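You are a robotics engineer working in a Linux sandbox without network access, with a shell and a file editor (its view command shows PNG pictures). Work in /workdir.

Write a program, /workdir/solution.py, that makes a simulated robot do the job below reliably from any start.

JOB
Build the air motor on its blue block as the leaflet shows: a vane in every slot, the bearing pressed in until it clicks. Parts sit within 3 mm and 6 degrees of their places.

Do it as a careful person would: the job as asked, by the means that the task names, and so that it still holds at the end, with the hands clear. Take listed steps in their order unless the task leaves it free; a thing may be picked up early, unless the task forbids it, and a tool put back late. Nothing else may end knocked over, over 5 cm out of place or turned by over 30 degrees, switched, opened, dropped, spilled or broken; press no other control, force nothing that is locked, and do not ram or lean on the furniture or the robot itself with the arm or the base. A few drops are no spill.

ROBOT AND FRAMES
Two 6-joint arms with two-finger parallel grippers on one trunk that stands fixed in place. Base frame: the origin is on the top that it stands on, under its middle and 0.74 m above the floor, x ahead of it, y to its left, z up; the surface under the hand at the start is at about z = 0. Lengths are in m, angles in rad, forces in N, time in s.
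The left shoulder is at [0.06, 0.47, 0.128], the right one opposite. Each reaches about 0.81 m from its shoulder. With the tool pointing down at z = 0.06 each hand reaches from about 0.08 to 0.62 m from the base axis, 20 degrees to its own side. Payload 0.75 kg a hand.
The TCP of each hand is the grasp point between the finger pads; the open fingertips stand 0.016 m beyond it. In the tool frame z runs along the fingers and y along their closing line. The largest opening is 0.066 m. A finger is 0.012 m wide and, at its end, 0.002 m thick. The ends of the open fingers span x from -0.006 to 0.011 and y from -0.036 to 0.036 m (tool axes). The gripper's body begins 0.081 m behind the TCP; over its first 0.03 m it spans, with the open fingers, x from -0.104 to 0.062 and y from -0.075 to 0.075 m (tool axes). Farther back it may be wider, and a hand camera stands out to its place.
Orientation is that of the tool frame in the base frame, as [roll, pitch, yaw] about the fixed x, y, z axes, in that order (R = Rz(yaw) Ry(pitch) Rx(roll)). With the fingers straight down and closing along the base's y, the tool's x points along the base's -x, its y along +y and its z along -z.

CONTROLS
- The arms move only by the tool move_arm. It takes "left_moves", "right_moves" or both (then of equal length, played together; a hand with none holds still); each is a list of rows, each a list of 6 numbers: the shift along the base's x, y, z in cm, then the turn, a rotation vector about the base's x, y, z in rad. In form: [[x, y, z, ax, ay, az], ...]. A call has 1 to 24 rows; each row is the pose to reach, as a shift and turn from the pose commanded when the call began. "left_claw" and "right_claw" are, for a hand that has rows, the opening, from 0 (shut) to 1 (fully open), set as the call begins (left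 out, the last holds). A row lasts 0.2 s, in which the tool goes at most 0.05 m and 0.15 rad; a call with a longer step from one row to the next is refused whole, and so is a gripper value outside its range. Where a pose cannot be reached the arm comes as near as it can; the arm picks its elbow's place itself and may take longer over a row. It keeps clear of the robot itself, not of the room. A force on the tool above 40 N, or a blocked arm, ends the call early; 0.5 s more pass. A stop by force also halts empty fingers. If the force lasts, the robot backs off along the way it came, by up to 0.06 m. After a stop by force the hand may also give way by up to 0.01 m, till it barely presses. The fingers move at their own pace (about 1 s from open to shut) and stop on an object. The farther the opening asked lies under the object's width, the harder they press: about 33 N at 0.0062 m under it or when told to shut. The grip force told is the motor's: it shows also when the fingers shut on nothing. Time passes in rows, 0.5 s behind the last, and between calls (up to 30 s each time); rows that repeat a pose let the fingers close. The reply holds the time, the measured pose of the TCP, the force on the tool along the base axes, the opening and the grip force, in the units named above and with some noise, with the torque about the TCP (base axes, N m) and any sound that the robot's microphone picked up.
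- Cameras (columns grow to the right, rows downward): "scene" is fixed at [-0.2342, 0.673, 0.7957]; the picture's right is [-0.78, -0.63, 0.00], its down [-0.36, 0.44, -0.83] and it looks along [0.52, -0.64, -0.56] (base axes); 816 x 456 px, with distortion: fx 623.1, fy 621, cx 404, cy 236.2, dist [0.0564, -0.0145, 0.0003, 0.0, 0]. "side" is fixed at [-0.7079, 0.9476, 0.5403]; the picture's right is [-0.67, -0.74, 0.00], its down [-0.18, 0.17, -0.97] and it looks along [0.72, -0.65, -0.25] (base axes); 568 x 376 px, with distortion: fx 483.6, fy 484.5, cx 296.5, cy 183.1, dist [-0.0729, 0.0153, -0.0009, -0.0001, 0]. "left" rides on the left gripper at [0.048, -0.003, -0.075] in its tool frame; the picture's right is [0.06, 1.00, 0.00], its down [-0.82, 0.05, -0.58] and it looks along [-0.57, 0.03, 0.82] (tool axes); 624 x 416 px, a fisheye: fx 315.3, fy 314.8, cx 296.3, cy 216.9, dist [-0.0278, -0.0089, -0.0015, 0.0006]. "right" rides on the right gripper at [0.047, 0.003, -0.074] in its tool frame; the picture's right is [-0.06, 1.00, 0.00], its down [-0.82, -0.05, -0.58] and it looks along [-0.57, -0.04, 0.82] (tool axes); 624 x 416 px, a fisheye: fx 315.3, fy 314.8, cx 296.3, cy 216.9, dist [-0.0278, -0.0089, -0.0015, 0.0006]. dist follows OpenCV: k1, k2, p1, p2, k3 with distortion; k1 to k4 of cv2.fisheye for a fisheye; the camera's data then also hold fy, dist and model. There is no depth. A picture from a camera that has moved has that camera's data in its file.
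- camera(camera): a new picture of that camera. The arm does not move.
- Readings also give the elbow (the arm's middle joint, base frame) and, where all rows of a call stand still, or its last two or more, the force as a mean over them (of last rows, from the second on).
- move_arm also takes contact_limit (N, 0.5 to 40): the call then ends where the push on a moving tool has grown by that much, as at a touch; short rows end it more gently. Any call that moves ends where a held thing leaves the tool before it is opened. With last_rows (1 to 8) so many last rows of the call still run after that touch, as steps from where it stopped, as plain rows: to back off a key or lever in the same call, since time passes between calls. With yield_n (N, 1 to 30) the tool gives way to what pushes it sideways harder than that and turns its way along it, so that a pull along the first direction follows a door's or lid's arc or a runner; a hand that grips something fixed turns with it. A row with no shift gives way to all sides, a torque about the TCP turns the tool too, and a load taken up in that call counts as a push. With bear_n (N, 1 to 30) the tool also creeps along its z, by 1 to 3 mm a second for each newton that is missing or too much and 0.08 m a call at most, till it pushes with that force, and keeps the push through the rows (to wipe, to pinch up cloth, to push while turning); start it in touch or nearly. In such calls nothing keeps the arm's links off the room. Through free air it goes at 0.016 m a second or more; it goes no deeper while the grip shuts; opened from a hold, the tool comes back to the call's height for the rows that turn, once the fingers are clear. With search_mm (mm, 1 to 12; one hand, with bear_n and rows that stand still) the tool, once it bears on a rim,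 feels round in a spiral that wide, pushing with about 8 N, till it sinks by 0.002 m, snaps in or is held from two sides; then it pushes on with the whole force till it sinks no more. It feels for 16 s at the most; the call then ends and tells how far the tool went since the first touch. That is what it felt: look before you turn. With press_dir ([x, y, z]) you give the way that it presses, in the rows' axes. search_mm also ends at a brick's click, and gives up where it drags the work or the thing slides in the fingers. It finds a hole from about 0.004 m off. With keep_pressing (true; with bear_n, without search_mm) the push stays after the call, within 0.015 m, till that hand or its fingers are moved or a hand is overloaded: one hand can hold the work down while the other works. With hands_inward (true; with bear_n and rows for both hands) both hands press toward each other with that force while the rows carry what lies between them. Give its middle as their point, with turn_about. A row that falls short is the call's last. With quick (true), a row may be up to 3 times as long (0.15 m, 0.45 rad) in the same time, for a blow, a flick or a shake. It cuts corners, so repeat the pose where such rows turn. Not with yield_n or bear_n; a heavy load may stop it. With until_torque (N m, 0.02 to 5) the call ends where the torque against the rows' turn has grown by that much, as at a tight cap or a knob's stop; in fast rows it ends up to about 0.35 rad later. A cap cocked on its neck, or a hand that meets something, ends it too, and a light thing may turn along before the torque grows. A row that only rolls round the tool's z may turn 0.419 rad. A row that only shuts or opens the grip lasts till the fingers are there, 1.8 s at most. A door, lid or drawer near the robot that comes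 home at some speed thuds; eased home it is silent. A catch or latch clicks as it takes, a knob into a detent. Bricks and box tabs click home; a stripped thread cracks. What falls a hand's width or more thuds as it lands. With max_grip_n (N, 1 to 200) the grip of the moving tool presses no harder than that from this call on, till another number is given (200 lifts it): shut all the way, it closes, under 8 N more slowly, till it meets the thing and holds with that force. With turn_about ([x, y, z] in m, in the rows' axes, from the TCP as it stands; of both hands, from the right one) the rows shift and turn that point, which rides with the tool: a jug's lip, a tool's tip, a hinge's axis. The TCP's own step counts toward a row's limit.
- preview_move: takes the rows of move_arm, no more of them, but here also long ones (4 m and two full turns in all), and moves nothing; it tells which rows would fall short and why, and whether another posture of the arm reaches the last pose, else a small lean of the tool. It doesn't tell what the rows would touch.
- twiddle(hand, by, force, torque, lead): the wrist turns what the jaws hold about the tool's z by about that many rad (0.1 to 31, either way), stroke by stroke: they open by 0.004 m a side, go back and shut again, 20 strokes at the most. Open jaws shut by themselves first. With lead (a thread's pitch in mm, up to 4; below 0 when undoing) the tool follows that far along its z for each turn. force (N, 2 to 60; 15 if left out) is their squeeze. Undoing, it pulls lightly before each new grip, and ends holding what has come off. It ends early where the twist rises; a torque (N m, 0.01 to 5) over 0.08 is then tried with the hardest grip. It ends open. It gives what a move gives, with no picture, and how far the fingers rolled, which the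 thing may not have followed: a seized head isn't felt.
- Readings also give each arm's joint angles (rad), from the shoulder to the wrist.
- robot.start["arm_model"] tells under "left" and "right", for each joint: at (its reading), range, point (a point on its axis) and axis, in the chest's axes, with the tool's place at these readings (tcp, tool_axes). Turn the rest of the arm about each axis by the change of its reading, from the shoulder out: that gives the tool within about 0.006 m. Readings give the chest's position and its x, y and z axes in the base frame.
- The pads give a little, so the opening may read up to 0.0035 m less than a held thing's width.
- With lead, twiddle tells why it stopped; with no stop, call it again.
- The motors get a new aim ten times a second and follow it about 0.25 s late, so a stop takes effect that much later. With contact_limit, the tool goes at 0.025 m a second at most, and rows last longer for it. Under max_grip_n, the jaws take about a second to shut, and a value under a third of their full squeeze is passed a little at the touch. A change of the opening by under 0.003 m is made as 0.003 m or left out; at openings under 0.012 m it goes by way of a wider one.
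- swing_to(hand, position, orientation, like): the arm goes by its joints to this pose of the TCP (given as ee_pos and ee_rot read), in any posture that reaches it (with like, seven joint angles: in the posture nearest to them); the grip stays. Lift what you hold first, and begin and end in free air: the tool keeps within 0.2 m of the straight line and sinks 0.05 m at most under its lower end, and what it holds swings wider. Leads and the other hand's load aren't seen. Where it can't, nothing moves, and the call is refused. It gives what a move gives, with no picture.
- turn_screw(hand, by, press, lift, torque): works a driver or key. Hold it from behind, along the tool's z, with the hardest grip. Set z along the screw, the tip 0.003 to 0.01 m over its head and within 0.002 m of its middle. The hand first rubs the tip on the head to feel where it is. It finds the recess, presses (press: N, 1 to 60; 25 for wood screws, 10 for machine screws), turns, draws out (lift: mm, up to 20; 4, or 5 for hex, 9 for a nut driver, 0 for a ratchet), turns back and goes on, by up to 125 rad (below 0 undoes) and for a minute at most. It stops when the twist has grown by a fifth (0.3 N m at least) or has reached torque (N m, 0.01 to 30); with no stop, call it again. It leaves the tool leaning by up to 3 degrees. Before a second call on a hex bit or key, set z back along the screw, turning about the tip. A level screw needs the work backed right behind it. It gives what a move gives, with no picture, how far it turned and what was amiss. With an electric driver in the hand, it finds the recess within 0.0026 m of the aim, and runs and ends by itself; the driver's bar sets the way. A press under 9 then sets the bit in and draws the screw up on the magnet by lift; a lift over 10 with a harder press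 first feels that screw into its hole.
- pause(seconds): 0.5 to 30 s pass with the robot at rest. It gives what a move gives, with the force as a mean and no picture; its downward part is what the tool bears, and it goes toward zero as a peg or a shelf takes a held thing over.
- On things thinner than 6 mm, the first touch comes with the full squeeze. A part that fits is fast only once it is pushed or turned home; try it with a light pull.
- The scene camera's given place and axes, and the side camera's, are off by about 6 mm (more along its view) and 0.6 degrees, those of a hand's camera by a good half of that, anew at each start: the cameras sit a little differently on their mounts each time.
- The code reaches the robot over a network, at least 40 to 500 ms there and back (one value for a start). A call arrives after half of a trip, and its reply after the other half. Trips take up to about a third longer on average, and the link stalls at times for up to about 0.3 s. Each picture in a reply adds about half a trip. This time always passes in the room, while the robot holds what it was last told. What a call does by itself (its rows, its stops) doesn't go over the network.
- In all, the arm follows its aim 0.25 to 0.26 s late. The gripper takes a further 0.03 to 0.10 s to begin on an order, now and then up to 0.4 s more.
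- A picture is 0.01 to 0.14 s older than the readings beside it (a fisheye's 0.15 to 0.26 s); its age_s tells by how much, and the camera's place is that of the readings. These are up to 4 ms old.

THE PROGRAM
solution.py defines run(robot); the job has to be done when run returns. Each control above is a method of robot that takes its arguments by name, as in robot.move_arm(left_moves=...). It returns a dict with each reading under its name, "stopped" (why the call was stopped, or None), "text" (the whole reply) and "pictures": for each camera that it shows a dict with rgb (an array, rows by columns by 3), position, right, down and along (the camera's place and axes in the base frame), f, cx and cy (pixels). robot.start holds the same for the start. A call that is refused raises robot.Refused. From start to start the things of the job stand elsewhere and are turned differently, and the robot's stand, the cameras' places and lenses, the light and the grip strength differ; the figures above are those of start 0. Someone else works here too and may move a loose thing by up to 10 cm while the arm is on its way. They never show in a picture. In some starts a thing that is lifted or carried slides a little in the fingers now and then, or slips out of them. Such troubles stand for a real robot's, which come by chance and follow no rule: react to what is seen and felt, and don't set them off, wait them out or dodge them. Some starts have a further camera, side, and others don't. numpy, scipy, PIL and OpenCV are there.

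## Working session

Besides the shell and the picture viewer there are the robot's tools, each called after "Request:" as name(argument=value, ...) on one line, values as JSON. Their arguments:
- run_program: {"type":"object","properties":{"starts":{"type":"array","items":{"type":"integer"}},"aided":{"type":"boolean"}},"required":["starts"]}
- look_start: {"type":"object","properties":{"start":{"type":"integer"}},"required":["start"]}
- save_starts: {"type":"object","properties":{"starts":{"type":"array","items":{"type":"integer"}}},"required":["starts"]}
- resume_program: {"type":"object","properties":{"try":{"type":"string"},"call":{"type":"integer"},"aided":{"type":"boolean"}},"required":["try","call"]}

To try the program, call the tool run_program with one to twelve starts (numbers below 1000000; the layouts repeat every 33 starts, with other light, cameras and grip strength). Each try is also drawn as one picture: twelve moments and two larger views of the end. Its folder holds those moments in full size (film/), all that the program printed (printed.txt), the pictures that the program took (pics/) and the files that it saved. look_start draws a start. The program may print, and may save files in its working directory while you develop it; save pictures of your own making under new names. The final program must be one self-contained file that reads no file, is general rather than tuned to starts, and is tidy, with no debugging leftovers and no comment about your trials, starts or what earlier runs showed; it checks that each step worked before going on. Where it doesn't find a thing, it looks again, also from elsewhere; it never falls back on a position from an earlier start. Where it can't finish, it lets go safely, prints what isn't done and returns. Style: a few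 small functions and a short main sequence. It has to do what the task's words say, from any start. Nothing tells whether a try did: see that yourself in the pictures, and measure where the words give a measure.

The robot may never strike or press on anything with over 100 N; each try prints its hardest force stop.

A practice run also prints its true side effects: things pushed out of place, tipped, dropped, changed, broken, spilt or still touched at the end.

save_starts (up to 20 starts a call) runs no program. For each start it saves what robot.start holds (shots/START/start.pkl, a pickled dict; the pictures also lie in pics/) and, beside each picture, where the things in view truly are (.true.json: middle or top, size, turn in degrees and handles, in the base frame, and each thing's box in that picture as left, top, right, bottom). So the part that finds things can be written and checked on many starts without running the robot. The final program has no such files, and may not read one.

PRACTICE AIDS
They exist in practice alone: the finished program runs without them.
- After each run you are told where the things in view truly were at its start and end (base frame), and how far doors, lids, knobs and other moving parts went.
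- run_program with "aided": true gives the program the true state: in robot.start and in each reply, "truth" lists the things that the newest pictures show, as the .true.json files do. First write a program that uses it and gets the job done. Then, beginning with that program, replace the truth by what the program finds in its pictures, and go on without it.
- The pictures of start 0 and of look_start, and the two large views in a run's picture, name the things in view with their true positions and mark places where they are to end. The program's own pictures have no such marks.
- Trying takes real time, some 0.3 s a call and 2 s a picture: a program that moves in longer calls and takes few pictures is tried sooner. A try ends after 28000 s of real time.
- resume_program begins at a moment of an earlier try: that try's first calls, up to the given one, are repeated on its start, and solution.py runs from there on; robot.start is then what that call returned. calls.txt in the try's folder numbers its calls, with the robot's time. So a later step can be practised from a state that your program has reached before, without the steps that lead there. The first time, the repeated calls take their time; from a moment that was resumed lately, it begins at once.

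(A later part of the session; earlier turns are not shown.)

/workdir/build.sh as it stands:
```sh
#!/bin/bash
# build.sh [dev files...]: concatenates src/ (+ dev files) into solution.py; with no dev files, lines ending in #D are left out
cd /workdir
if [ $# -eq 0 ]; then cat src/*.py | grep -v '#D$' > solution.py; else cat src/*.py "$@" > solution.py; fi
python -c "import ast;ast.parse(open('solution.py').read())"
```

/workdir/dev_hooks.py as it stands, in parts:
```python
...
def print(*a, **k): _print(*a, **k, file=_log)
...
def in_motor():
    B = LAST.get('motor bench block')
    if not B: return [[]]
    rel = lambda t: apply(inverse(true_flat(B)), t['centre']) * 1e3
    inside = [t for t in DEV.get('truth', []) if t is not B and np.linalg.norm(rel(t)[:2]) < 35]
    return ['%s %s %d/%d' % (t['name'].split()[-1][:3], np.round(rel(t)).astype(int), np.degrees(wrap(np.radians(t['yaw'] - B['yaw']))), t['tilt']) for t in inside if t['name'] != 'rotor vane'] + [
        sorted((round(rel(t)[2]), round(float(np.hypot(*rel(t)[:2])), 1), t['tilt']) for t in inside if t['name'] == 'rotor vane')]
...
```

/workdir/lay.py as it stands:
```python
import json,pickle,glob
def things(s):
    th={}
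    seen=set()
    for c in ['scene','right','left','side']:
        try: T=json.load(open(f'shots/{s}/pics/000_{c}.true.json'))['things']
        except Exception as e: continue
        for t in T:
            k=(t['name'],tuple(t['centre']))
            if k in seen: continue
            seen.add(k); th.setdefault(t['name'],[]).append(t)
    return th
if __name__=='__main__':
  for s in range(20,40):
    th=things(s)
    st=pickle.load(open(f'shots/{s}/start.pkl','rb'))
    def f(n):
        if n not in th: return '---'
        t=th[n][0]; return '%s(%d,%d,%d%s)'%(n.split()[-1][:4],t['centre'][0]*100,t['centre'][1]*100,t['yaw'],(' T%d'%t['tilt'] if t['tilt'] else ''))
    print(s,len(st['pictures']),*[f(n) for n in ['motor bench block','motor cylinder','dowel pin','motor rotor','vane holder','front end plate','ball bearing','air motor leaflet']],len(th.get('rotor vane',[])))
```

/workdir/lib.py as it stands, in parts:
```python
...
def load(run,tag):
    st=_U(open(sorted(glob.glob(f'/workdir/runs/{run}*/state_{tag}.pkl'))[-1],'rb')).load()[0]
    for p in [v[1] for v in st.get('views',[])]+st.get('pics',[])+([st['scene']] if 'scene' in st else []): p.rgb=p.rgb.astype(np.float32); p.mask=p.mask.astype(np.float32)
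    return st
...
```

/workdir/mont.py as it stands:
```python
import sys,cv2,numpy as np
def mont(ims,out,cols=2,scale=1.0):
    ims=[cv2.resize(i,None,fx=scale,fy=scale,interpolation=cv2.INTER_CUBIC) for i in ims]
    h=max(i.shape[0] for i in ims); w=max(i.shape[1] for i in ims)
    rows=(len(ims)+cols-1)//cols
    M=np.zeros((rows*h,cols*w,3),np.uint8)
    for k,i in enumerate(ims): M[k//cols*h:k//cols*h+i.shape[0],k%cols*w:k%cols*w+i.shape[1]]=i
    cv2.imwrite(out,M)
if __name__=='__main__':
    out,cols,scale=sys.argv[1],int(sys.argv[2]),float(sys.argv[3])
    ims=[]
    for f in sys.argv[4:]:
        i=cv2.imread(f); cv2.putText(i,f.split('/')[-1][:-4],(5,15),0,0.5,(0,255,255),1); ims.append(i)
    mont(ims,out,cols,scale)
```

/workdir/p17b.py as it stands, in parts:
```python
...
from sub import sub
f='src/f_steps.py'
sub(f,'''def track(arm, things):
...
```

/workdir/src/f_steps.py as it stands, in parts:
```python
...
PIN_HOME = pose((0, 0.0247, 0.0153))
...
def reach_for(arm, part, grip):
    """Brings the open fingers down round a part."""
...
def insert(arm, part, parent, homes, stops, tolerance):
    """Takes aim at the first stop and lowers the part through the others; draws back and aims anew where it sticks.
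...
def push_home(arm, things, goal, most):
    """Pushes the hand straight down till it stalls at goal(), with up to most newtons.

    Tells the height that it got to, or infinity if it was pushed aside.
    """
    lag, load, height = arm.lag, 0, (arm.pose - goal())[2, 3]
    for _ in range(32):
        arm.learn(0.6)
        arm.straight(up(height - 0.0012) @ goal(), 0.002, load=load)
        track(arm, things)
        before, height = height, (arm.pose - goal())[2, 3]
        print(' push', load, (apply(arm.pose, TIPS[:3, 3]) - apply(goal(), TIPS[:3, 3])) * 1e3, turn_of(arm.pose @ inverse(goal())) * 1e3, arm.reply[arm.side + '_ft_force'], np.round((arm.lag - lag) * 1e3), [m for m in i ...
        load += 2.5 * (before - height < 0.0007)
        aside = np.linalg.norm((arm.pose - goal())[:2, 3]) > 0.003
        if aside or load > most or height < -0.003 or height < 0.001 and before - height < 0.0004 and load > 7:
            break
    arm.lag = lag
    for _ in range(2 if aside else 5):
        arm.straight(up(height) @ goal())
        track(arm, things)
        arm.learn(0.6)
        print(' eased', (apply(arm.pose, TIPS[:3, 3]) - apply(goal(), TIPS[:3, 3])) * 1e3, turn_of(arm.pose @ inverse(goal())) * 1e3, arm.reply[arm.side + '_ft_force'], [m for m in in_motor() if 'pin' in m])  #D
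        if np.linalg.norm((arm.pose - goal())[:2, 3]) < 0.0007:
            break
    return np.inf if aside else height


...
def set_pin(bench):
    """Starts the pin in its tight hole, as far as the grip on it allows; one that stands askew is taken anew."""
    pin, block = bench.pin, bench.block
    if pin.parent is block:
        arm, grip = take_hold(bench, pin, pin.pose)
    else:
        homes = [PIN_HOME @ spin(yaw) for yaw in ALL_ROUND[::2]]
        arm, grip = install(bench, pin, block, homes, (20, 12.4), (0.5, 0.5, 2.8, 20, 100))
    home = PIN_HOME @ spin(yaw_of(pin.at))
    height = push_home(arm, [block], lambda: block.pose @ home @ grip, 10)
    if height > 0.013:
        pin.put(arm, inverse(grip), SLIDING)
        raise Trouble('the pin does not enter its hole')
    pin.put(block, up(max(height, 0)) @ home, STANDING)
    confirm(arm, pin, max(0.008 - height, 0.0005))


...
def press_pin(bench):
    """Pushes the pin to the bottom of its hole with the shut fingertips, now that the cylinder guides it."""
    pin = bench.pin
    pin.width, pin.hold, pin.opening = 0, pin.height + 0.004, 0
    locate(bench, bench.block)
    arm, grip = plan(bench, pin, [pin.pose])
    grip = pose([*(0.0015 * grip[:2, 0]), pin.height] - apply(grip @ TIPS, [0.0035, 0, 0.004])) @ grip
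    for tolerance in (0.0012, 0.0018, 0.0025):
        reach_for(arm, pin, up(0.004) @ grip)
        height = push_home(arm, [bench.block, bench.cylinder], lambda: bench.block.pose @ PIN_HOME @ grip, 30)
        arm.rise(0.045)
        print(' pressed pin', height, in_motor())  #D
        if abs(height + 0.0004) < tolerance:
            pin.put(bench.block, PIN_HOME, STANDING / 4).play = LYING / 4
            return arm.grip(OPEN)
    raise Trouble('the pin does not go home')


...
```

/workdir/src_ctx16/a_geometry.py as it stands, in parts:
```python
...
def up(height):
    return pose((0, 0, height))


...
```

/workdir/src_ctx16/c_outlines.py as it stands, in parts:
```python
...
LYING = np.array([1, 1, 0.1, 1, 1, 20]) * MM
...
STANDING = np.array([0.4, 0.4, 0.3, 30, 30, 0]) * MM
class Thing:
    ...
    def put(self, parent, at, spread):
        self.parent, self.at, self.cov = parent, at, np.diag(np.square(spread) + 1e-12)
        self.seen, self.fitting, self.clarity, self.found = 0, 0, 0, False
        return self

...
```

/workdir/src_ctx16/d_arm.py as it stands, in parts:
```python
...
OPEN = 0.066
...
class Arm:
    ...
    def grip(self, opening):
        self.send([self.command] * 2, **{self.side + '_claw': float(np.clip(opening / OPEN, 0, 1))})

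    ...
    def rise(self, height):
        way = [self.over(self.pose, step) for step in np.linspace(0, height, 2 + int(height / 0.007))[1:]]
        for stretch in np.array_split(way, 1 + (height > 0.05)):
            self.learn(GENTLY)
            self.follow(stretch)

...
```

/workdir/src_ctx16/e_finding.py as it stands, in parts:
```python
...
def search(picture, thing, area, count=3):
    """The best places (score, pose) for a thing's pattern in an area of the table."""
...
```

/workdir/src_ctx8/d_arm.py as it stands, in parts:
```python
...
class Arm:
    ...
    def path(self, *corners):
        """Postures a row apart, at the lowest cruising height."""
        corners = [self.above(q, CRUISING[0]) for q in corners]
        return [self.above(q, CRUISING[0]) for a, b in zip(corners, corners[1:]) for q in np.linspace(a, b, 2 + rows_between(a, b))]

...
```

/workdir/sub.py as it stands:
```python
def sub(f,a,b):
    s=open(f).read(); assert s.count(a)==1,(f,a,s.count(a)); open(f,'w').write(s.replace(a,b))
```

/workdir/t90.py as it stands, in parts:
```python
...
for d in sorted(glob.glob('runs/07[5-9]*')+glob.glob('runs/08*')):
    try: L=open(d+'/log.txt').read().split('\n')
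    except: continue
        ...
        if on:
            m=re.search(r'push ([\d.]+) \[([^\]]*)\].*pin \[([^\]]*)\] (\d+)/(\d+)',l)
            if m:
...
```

```bash
cd /workdir && cat > t92.py <<'E'
from lib import *
for d in sorted(glob.glob('runs/08[0-9]*')):
    try: st=load(d[5:],'s5')
    except Exception as e: continue
    b=st['bench']
    L=open(d+'/log.txt').read(); L=L[L.index('STEP press_pin'):]; L=L[:L.find('STEP set_rotor')]
    rows=[(float(m[1]),*np.array(m[2].split(),float)) for m in re.finditer(r'push ([\d.]+) \[([^\]]*)\]',L[:L.find('pressed pin')])]
    rows=np.array(rows); rnd=np.array(re.search(r'round \[([^\]]*)\]',L)[1].split(),float)
    k=next((i for i in range(1,len(rows)) if rows[i,0]>=5 and abs(rows[i,3]-rows[i-1,3])<.5),len(rows)-1)
    print(d[5:], 'est %.1f'%((b.pin.at[2,3]-.0153)*1e3), 'contact %.1f'%rows[k,3], 'round',rnd[:3], 'free aside %.1f'%np.hypot(*rows[:k+1,1:3].T).max(), 'later %.1f'%np.hypot(*rows[k:,1:3].T).max(), 'load',rows[-1,0], re.findall(r'pressed pin (\S{1,7})',L))
E
python t92.py
```

```text
080_start218 est 4.3 contact 4.7 round [-1.24  0.4  -0.11] free aside 2.2 later 0.5 load 10.0 ['-0.0004']
080_start230 est -0.6 contact 1.2 round [-0.25  0.5  -1.42] free aside 3.7 later 3.7 load 0.0 ['inf', '-0.0009']
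080_start231 est 8.6 contact 4.8 round [ 1.89  0.93 -0.93] free aside 2.4 later 1.3 load 17.5 ['-0.0003']
080_start232 est 5.5 contact -0.3 round [-0.52  1.72 -1.68] free aside 1.3 later 1.1 load 10.0 ['-0.0002']
080_start233 est 2.6 contact 0.2 round [-0.52 -0.73  0.77] free aside 2.1 later 0.7 load 5.0 ['0.00016']
080_start234 est 8.4 contact 8.2 round [ 0.78 -0.51 -1.21] free aside 1.3 later 1.5 load 15.0 ['-0.0002']
080_start235 est 9.0 contact 8.0 round [-1.16  0.68 -0.1 ] free aside 0.6 later 1.1 load 15.0 ['-0.0001']
080_start236 est 7.4 contact 7.0 round [-0.65  0.36 -2.57] free aside 2.0 later 3.1 load 20.0 ['-0.0013']
080_start237 est 7.1 contact 5.4 round [ 0.53  0.25 -0.61] free aside 2.0 later 1.3 load 12.5 ['-0.0001']
080_start245 est -0.7 contact -0.9 round [ 0.38 -0.06 -0.37] free aside 1.6 later 1.3 load 5.0 ['-0.0009']
080_start256 est 7.6 contact 6.5 round [ 0.48 -0.23 -1.3 ] free aside 1.7 later 2.0 load 15.0 ['-0.0014']
080_start257 est 8.1 contact 7.5 round [ 0.36  0.96 -0.27] free aside 1.5 later 1.4 load 17.5 ['-0.0009']
081_start234 est 6.9 contact 6.9 round [-0.1   0.29 -0.95] free aside 1.1 later 1.5 load 15.0 ['-4.2570']
081_start238 est 7.4 contact 2.7 round [-0.95  1.49 -2.3 ] free aside 3.0 later 0.7 load 17.5 ['-0.0007']
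081_start239 est 8.1 contact 8.0 round [-0.22  0.16 -0.56] free aside 2.4 later 0.8 load 17.5 ['-0.0002']
081_start240 est 5.4 contact 0.8 round [-0.59 -0.25  0.66] free aside 1.5 later 0.5 load 7.5 ['0.00083', '0.00080']
081_start241 est 7.0 contact 7.1 round [-0.47  0.25  1.33] free aside 1.1 later 1.0 load 20.0 ['-0.0002']
081_start242 est 8.0 contact 5.0 round [-1.21  0.84 -1.65] free aside 1.9 later 1.7 load 15.0 ['-0.0005']
081_start243 est 6.1 contact 5.9 round [ 0.31  0.56 -1.13] free aside 2.1 later 0.9 load 12.5 ['-0.0005']
081_start244 est 7.6 contact 8.2 round [-0.57  0.25 -0.82] free aside 1.8 later 1.3 load 17.5 ['0.00017']
081_start245 est 0.4 contact -0.8 round [ 1.38  1.43 -1.55] free aside 2.1 later 0.6 load 5.0 ['-0.0007']
081_start247 est -0.4 contact -0.1 round [-0.89  0.21 -2.37] free aside 1.6 later 0.6 load 5.0 ['-0.0001']
081_start248 est 2.4 contact 1.9 round [ 1.17  0.01 -0.45] free aside 1.1 later 1.3 load 12.5 ['-0.0004']
082_start249 est 7.4 contact 6.9 round [ 0.83  0.8  -4.26] free aside 1.4 later 3.3 load 20.0 ['inf', '-0.0011']
082_start250 est 3.2 contact -0.1 round [ 0.4   0.52 -0.34] free aside 3.0 later 1.0 load 5.0 ['-9.2721']
082_start251 est 4.2 contact 4.0 round [-1.51 -0.29  1.04] free aside 2.4 later 2.4 load 15.0 ['-0.0006']
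082_start252 est 8.0 contact 7.9 round [ 0.46 -0.39  0.14] free aside 1.7 later 1.3 load 17.5 ['-0.0003']
082_start253 est 5.7 contact 5.2 round [ 1.88 -0.33 -2.43] free aside 0.6 later 1.4 load 15.0 ['-0.0010']
082_start254 est 5.6 contact 4.9 round [-0.44  0.1   2.05] free aside 2.6 later 3.4 load 25.0 ['inf', 'inf', 'inf', '-0.0002']
082_start255 est -0.8 contact -0.8 round [ 0.22 -0.55 -1.53] free aside 1.8 later 0.8 load 5.0 ['-0.0008']
082_start258 est 7.7 contact 8.4 round [-1.27 -0.68 -0.21] free aside 1.5 later 2.7 load 20.0 ['0.00025']
082_start259 est 2.5 contact 2.3 round [-0.35  0.66 -0.51] free aside 0.8 later 0.6 load 10.0 ['-0.0003']
082_start260 est -0.4 contact -1.1 round [-1.04  0.96 -4.5 ] free aside 1.3 later 1.3 load 5.0 ['-0.0011']
082_start261 est 2.5 contact 2.2 round [-1.76  0.53 -1.99] free aside 1.4 later 1.0 load 12.5 ['-0.0002']
082_start262 est 8.4 contact 7.0 round [ 1.33  0.84 -0.96] free aside 2.0 later 2.3 load 20.0 ['-0.0007']
```

```bash
cd /workdir && cat > p17c.py <<'E'
import sys; sys.path.insert(0,'.')
from sub import sub
f='src/f_steps.py'
sub(f,"Tells the height that it got to, or infinity if it was pushed aside.","Tells the height that it got to, and whether it was pushed aside.")
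sub(f,"return np.inf if aside else height","return height, aside")
sub(f,"""    height = push_home(arm, [block], lambda: block.pose @ home @ grip, 10)
    if height > 0.013:""","""    height, aside = push_home(arm, [block], lambda: block.pose @ home @ grip, 10)
    if aside or height > 0.013:""")
sub(f,"""        reach_for(arm, pin, up(0.004) @ grip)
        height = push_home(arm, [bench.block, bench.cylinder], lambda: bench.block.pose @ PIN_HOME @ grip, 30)
        arm.rise(0.045)
        print(' pressed pin', height, in_motor())  #D
        if abs(height + 0.0004) < tolerance:
            pin.put(bench.block, PIN_HOME, STANDING / 4).play = LYING / 4
            return arm.grip(OPEN)
""","""        reach_for(arm, pin, up(0.002) @ grip)
        height, aside = push_home(arm, [bench.block, bench.cylinder], lambda: bench.block.pose @ PIN_HOME @ grip, 30)
        arm.rise(0.045)
        print(' pressed pin', np.inf if aside else height, in_motor())  #D
        if abs(height + 0.0004) < tolerance and not aside:
            pin.put(bench.block, PIN_HOME, STANDING / 4).play = LYING / 4
            return arm.grip(OPEN)
        pin.put(bench.block, up(np.median([0, height + 0.002, (pin.at - PIN_HOME)[2, 3]])) @ PIN_HOME, STANDING / 4)
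""")
E
python p17c.py; ./from.sh '' 0; sed -n 1,305p src/e_finding.py
```

```text
# ---------------------------------------------------------------- finding things

TABLE = np.array([(-0.2, -0.62), (0.68, 0.4)])
OUTLOOKS = ((0.22, -0.46), (0.37, -0.47), (0.48, -0.33), (0.28, -0.3), (0.11, -0.31), (0.07, -0.18), (0.3, -0.14),
            (0.14, -0.08), (0.11, 0.31), (0.26, 0.29), (0.36, 0.18), (0.3, 0.05), (0.14, 0.17), (-0.06, 0.09))
LEAFLET_BLUES = {0.94: '000000000', 0.81: '000000000', 0.68: '242111100', 0.58: '142212121',
                 0.44: '000000000', 0.29: '000012332', 0.17: '121013332', 0.03: '000000000'}
VIEWS = ((0.17, 0, 0), (0.13, 0, 0.4), (0.12, 0.8, 0), (0.12, -0.8, 0), (0.1, 0.3, -0.2), (0.1, -0.3, 0.2))


def search(picture, thing, area, count=3):
    """The best places (score, pose) for a thing's pattern in an area of the table."""
    pattern, step = np.vstack(thing.pattern), thing.step
    rim = int(np.linalg.norm(pattern[:, :2], axis=1).max() / step) + 2
    xs, ys = [np.arange(low - rim * step, high + rim * step, step) for low, high in np.transpose(area)]
    kinds, kind_of = np.unique(pattern[:, [2, 6, 7, 8]], axis=0, return_inverse=True)
    falls = []
    for z, *colour in kinds:
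        uv = picture.pixels(apply(inverse(picture.eye), np.stack(np.meshgrid(xs, ys, z, indexing='ij'), -1)[:, :, 0]))
        plan = cv2.GaussianBlur(picture.sample(np.log(picture.rgb + 12) @ np.float32(colour), uv), (0, 0), 0.8)
        fall = -np.array(np.gradient(plan)) * cv2.erode(picture.sample(picture.mask, uv), np.ones((5, 5)))
        falls.append(fall / (np.hypot(*fall) + 0.025))
    best = np.full((len(xs) - 2 * rim, len(ys) - 2 * rim), -1.0)
    best_turn = np.zeros(best.shape)
    for turn in thing.turns:
        score = np.zeros(best.shape, np.float32)
        for (x, y, _, tx, ty, *_), kind in zip(placed(spin(turn), pattern).tolist(), kind_of.ravel()):
            i, j = rim + round(x / step), rim + round(y / step)
            fall = falls[kind][:, i:i + best.shape[0], j:j + best.shape[1]]
            score += ty * fall[0] - tx * fall[1]
        best_turn[score > best] = turn
        best = np.maximum(best, score)
    places = []
    for _ in range(count):
        i, j = np.unravel_index(np.argmax(best), best.shape)
        places.append((best[i, j] / len(pattern), flat(xs[i + rim], ys[j + rim], best_turn[i, j])))
        cv2.circle(best, (int(j), int(i)), int(0.03 / step), -1, -1)
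    return places


def around(point, reach):
    return np.clip(point[:2] + np.array([[-reach], [reach]]), *TABLE)


def turn_anew(picture, thing):
    """Turns a thing so that its mark, if it has one, lies where a spot stands out most from an even surround."""
    if thing.mark:
        middle, radius, step = thing.mark
        turns = np.arange(-0.35, 0.35, step) if thing.held else np.arange(0, TURN - 1e-6, step)
        rings = np.vstack([arc(middle, radius * k, ANY, 12) for k in (0.4, 0.9, 1.5)])
        frame = inverse(picture.eye) @ thing.pose
        uv = picture.pixels(np.array([apply(frame @ spin(turn), rings[:, :3]) for turn in turns]))
        colours = np.log(picture.sample(picture.rgb, uv) + 12)
        unlike = np.abs(colours - np.median(colours[:, 24:], 1, keepdims=True)).sum(-1)
        score = unlike[:, :24].mean(1) - 2 * unlike[:, 24:].mean(1) - 9 * (1 - picture.sample(picture.mask, uv).min(1))
        LASTSCORE[:] = [turns, score]  #D
        if score.max() > 0.15 or not thing.held:
            thing.at = thing.at @ spin(turns[np.argmax(score)])
        thing.cov = thing.cov + np.diag([0, 0, 0, 0, 0, 0.02 ** 2])


def reachable(arm, T):
    q = arm.readings_for(T)
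    return bool(np.all((q > LOWEST + [0.08, 0.08, 0.65, 0.08, 0.08, 0.08]) & (q < HIGHEST - 0.05)))


def look_at(arm, point, distance, yaw=0.0, lean=0.0):
    """Points the hand at a place from a distance, past what it holds, leaning outwards or standing off as far as it must."""
    outward, obstacles = bearing_of(point - arm.shoulder), arm.bench.obstacles()
    past = np.array([0.04, 0.12 * np.sign(arm.shoulder[1]), -0.06]) * len(arm.bench.carried)
    for further in (0, 0.04, 0.09, 0.15):
        for more in np.arange(0, 1.05 - lean, 0.1):
            aimed = pose(point) @ spin(outward) @ pose(turn=(0, -more, 0)) @ pointing_down(yaw, lean)
            T = aimed @ pose(past) @ up(-distance - further)
            if reachable(arm, T) and reachable(arm, up(0.025) @ T) and T[2, 3] > 0.12 \
                    and arm.clearance(arm.readings_for(T), obstacles) > 0.035:
                arm.travel(T)
                return True
    return False


def snapshot(*objects):
    return [(item, dict(vars(item))) for item in objects]


def recall(states):
    for item, state in states:
        vars(item).update(state)


def credit(part, picture, former):
    """How well a held part fits; less for a long slide, and for one that would not show at a slender part's foot."""
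    moved = np.abs(miss(part.at, former)) @ [0, 0, 10, 0.5, 0]
    feet = picture.pixels(apply(inverse(picture.eye) @ part.parent.pose, [part.at[:3, 3], former[:3, 3]]))
    return part.clarity - moved - 0.2 * (part.width < 0.005 and np.linalg.norm(feet[0] - feet[1]) < 1.5)


def best_guess(arm, picture, things, guesses, least, reaches):
    """Fits the things from each guess at the held or else the lowest one's pose; keeps the best fit that beats least."""
    thing, before = things[-1 if things[-1].held else 0], snapshot(arm, picture, *things)
    fits, former = [(least, before)], thing.at
    for at in guesses:
        if max(share for share, _ in fits) < 0.9:
            recall(before)
            thing.at = at
            thing.doubt(1 if thing.held else 2)
            arm.look(picture, things, reaches)
            turn_anew(picture, thing)
            arm.look(picture, things, NEAR)
            fits.append((credit(thing, picture, former) if thing.held else thing.share, snapshot(arm, picture, *things)))
    if len(fits) > 1 and (least < 0.9 or not thing.held): print(' guesses', thing.name, [round(f[0], 2) for f in fits])  #D
    best = max(fits, key=first)[1]
    recall(best)
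    return best is not before


def facing(thing, at, yaw):
    """A pose or, for a thing that looks alike from both ends, its half turn if that is nearer to a yaw."""
    return at @ spin(np.pi * (thing.turns[-1] < np.pi and abs(wrap(yaw_of(at) - yaw)) > np.pi / 2))


def clear_view(arm):
    """A new picture, masked where the hand holds something."""
    picture = arm.picture()
    for part in arm.bench.carried:
        picture.blank(part.points)
    return picture


def spot(arm, thing, reach):
    """Seeks a loose thing in a new picture, within reach of where it was."""
    picture, yaw = clear_view(arm), yaw_of(thing.at)
    places = [at for score, at in search(picture, thing, around(thing.at[:3, 3], reach)) if score > 0.25]
    guesses = [guess for at in places for guess in (facing(thing, at, yaw), flat(*at[:2, 3], yaw))]
    if any(np.linalg.norm((at - thing.at)[:2, 3]) < 0.02 for at in places):
        guesses.append(thing.at)
    before = thing.at  #D
    found = best_guess(arm, picture, arm.bench.stack if thing is arm.bench.block else [thing], guesses, 0.6, NEAR)
    print(' spot', thing.name, found, thing.seen, thing.fitting, (thing.at - before)[:2, 3] * 1e3, off_truth(thing))  #D
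    return found


def look_for(bench, thing, distance, reach, yaw=0.0):
    """Looks for a loose thing where it was; the long vane holder is to lie across the picture, so that both ends show."""
    point, arm = apply(thing.pose, [0, 0, 0.03]), bench.nearest(thing.pose[:3, 3])
    across = wrap(yaw_of(thing.pose) + np.pi / 2 - bearing_of(point - arm.shoulder), np.pi)
    return look_at(arm, point, distance, yaw + across * (thing is bench.holder)) and spot(arm, thing, reach)


def locate(bench, thing):
    """Finds a loose thing anew: from close by, from further off if it is not there, and at last on the whole table."""
    for distance, reach, yaw in ((0.1, 0.04, 0), (0.22, 0.13, 0), (0.2, 0.13, 1)) if thing.known else ():
        if look_for(bench, thing, distance, reach, yaw) and (reach < 0.1 or look_for(bench, thing, 0.1, 0.02)):
            return
    survey(bench, [thing])


def outlook(bench, point, yaw):
    arm = bench.nearest(point)
    return [(point, clear_view(arm))] if look_at(arm, point, 0.28, yaw, -0.15) else []


def seek(bench, thing, views, yaw):
    """Checks the likeliest places in the views from close by."""
    places, tried = [], []
    for point, picture in views:
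        for other in bench.things:
            if other.known and other.parent is None and other not in bench.stack[:-2]:
                picture.blank(other.points)
        places += search(picture, thing, around(point, 0.27))
    print('seek', thing.name, [(int(s * 100), near_truth(thing, at)) for s, at in sorted(places, key=lambda place: -place[0])[:5]])  #D
    for _, at in sorted(places, key=lambda place: -place[0]):
        if len(tried) < 4 and all(np.linalg.norm((at - other)[:2, 3]) > 0.02 for other in tried):
            tried.append(at)
            if look_for(bench, thing.put(None, facing(thing, at, yaw), LYING), 0.1, 0.025):
                return
    thing.put(None, None, LYING)


def survey(bench, things):
    """Looks over the whole table for the things, and once more with the hands turned."""
    before, yaws = snapshot(*things), [yaw_of(thing.pose) if thing.known else 0 for thing in things]
    for thing in things:
        thing.put(None, None, LYING)
    for yaw in (0, 0.9):
        views = [view for x, y in OUTLOOKS for view in outlook(bench, np.array([x, y, 0]), yaw)]
        checkpoint('views%d' % DEV['calls'], dict(bench=bench, views=small(views)))  #D
        for thing, former in zip(things, yaws):
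            if not thing.known:
                seek(bench, thing, views, former)
            for fallen in thing.fallen:
                if not thing.known:
                    seek(bench, fallen, views, former)
                    thing.put(fallen, fallen.laid, np.zeros(6))
        if all(thing.known for thing in things):
            return
    lost = [(thing, state) for thing, state in before if not thing.known]
    recall(lost)
    raise Trouble('the ' + ' and the '.join(thing.name for thing, _ in lost) + ' cannot be found')


def camera_seat(arm, fingers):
    """How the hand's camera sits on its mount, as far as the fingers' outline tells; with the covariance."""
    picture, cov, fits = Picture(arm.robot.start['pictures'][arm.side]), np.diag([3, 3, 6, 6, 6, 6]) ** 2 * 1e-6, []
    for shift in product((0, -0.004, 0.004), (0, -0.004, 0.004), [0]):
        x, after, counts = adjust(picture, [fingers], lambda x: [inverse(arm.mount @ pose(shift + x[:3], x[3:]))], cov, WIDE)
        fits.append((counts[0][1] - 500 * np.linalg.norm(shift), x + [*shift, 0, 0, 0], after))
    print('seat', [round(f[0]) for f in fits], max(fits, key=first)[1] * 1e3)  #D
    return max(fits, key=first)[1:]


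def calibrate(arm, block):
    """Learns the arm's joint offsets and its camera's seat from several views of the block and of the fingers."""
    fingers = Thing('fingers', lambda eye: fingers_outline(arm.opening)).put(arm, np.eye(4), np.zeros(6))
    seat, cov = camera_seat(arm, fingers)
    cov = block_diag(np.diag([20, 4, 15, 30, 30, 60, 2, 8]) ** 2 * 1e-6, cov, np.diag([20, 20, 0.1, 1, 1, 100]) ** 2 * 1e-6)
    arm.errors, good = np.append(np.zeros(8), seat), 0
    for view in VIEWS:
        if not look_at(arm, apply(block.pose, [0, 0, 0.034]), *view):
            continue
        picture = arm.picture(False)
        if not good:
            block.at = search(picture, block, around(block.pose[:3, 3], 0.12))[0][1]
        x, after, counts = adjust(
            picture, [block, fingers],
            lambda x: arm.frames([block, fingers], arm.errors + x[:14], x[20:], np.append(x[14:20], np.zeros(6))),
            block_diag(cov, np.eye(6) * 0.0012 ** 2), WIDE)
        print('calibrate', counts, np.round((arm.errors + x[:14]) * 1e3).astype(int))  #D
        if counts[0][1] > max(60, 0.72 * counts[0][0]):
            arm.errors, block.at, cov, good = arm.errors + x[:14], block.shifted(x[14:20]), after[:20, :20], good + 1
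            picture.eye = arm.eye_at(arm.hand_at(arm.joints + x[20:], arm.errors), arm.errors)
            turn_anew(picture, block)
    return block.put(None, block.at, LYING).at if good > 3 else None


def agree(arms, places):
    """Turns each arm's zero about its shoulder so that both find the block at the same place."""
    swings = [[*np.cross([0, 0, 1], at[:3, 3] - arm.shoulder)[:2], 0.3] for arm, at in zip(arms, places)]
    apart = [*(places[1] - places[0])[:2, 3], 0.3 * wrap(yaw_of(inverse(places[0]) @ places[1]), np.pi), 0, 0]
    turns = np.linalg.lstsq(np.vstack([np.transpose(swings) * [1, -1], 0.1 * np.eye(2)]), apart, rcond=None)[0]
    for arm, turn in zip(arms, turns):
        arm.errors[0] += turn


def search_leaflet(picture, turn):
    """The best place (likeness, pose) for the leaflet's blue drawings on white paper, if it is turned that way."""
    spots = np.array(list(product(*[np.arange(low, high, 0.01) for low, high in TABLE.T], [0])))
    points = spots[:, None] + apply(spin(turn), leaflet_rows(225, LEAFLET_BLUES, 9)[:, :3])
    uv = picture.pixels(apply(inverse(picture.eye), points))
    blues = picture.sample(cv2.GaussianBlur(np.log(picture.rgb + 12) @ np.float32(BLUE), (0, 0), 6), uv)
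    seen, printed = picture.sample(picture.mask, uv) + 1e-6, np.array(list(''.join(LEAFLET_BLUES.values())), float)
    a, b = [seen * (shade - np.mean(seen * shade, 1)[:, None] / seen.mean(1)[:, None]) for shade in (blues, printed)]
    likeness = np.mean(a * b, 1) / ((a.std(1) + 0.005) * printed.std())
    return likeness.max(), pose(spots[np.argmax(likeness)]) @ spin(turn)


def spot_leaflet(leaflet, picture):
    """Takes the leaflet's place from a picture that shows it clearly; tells whether this one does."""
    likeness, at = max(map(partial(search_leaflet, picture), leaflet.turns), key=first)
    print('leaflet', round(likeness, 2), near_truth(leaflet, at))  #D
    return likeness > 0.68 and leaflet.put(None, at, LYING).known


def find_leaflet(bench):
    """Finds the leaflet from high above, so that the arms keep clear of it."""
    for (x, y), arm in product(((0.42, 0.14), (0.33, 0.1), (0.45, 0.25)), bench.arms):
        point = np.array([x, y * np.sign(arm.shoulder[1]), 0])
        if look_at(arm, point, 0.56, 0, 0.6) and spot_leaflet(bench.leaflet, arm.picture()):
            break
    if not bench.leaflet.known:
        raise Trouble('the leaflet cannot be found')


def overview(bench):
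    """Finds the block and the leaflet roughly with the scene camera, before and after the arms make way."""
    places = []
    for _ in range(2):
        scene = Picture(bench.robot.camera(camera='scene')['pictures']['scene'])
        places += search(scene, bench.block, TABLE)
        bench.block.put(None, max(places, key=first)[1], LYING)
        spot_leaflet(bench.leaflet, scene)
        print('overview', off_truth(bench.block))  #D
        for arm in bench.arms:
            arm.park()
    if not bench.leaflet.known:
        find_leaflet(bench)


def get_bearings(bench):
    """Calibrates both arms on the block, and then measures the block and the leaflet anew."""
    block = bench.block
    arms = sorted(bench.arms, key=lambda arm: -np.linalg.norm(arm.shoulder - block.pose[:3, 3]))
    places = [calibrate(arm, block) for arm in arms]
    if any(at is None for at in places):
        survey(bench, [block])
        raise Trouble('the block cannot be measured')
    agree(arms, places)
    block.mark = None
    locate(bench, block)
    find_leaflet(bench)
    print('leaflet', off_truth(bench.leaflet))  #D


def find_parts(bench):
    survey(bench, [thing for thing in bench.loose if not thing.known])
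```

```bash
cd /workdir && ./build.sh && awk 'length>125' solution.py | wc -l; grep -n "print\|open(" solution.py; python -m pyflakes solution.py 2>&1 | head; cp solution.py final_v17a.py
```

```text
0
1091:    seen, printed = picture.sample(picture.mask, uv) + 1e-6, np.array(list(''.join(LEAFLET_BLUES.values())), float)
1092:    a, b = [seen * (shade - np.mean(seen * shade, 1)[:, None] / seen.mean(1)[:, None]) for shade in (blues, printed)]
1093:    likeness = np.mean(a * b, 1) / ((a.std(1) + 0.005) * printed.std())
1850:            print(f'Stopped, as {trouble}. Not done:', ', '.join(step.__name__.replace('_', ' ') for step in STEPS[done:]))
python3.13: No module named pyflakes
```

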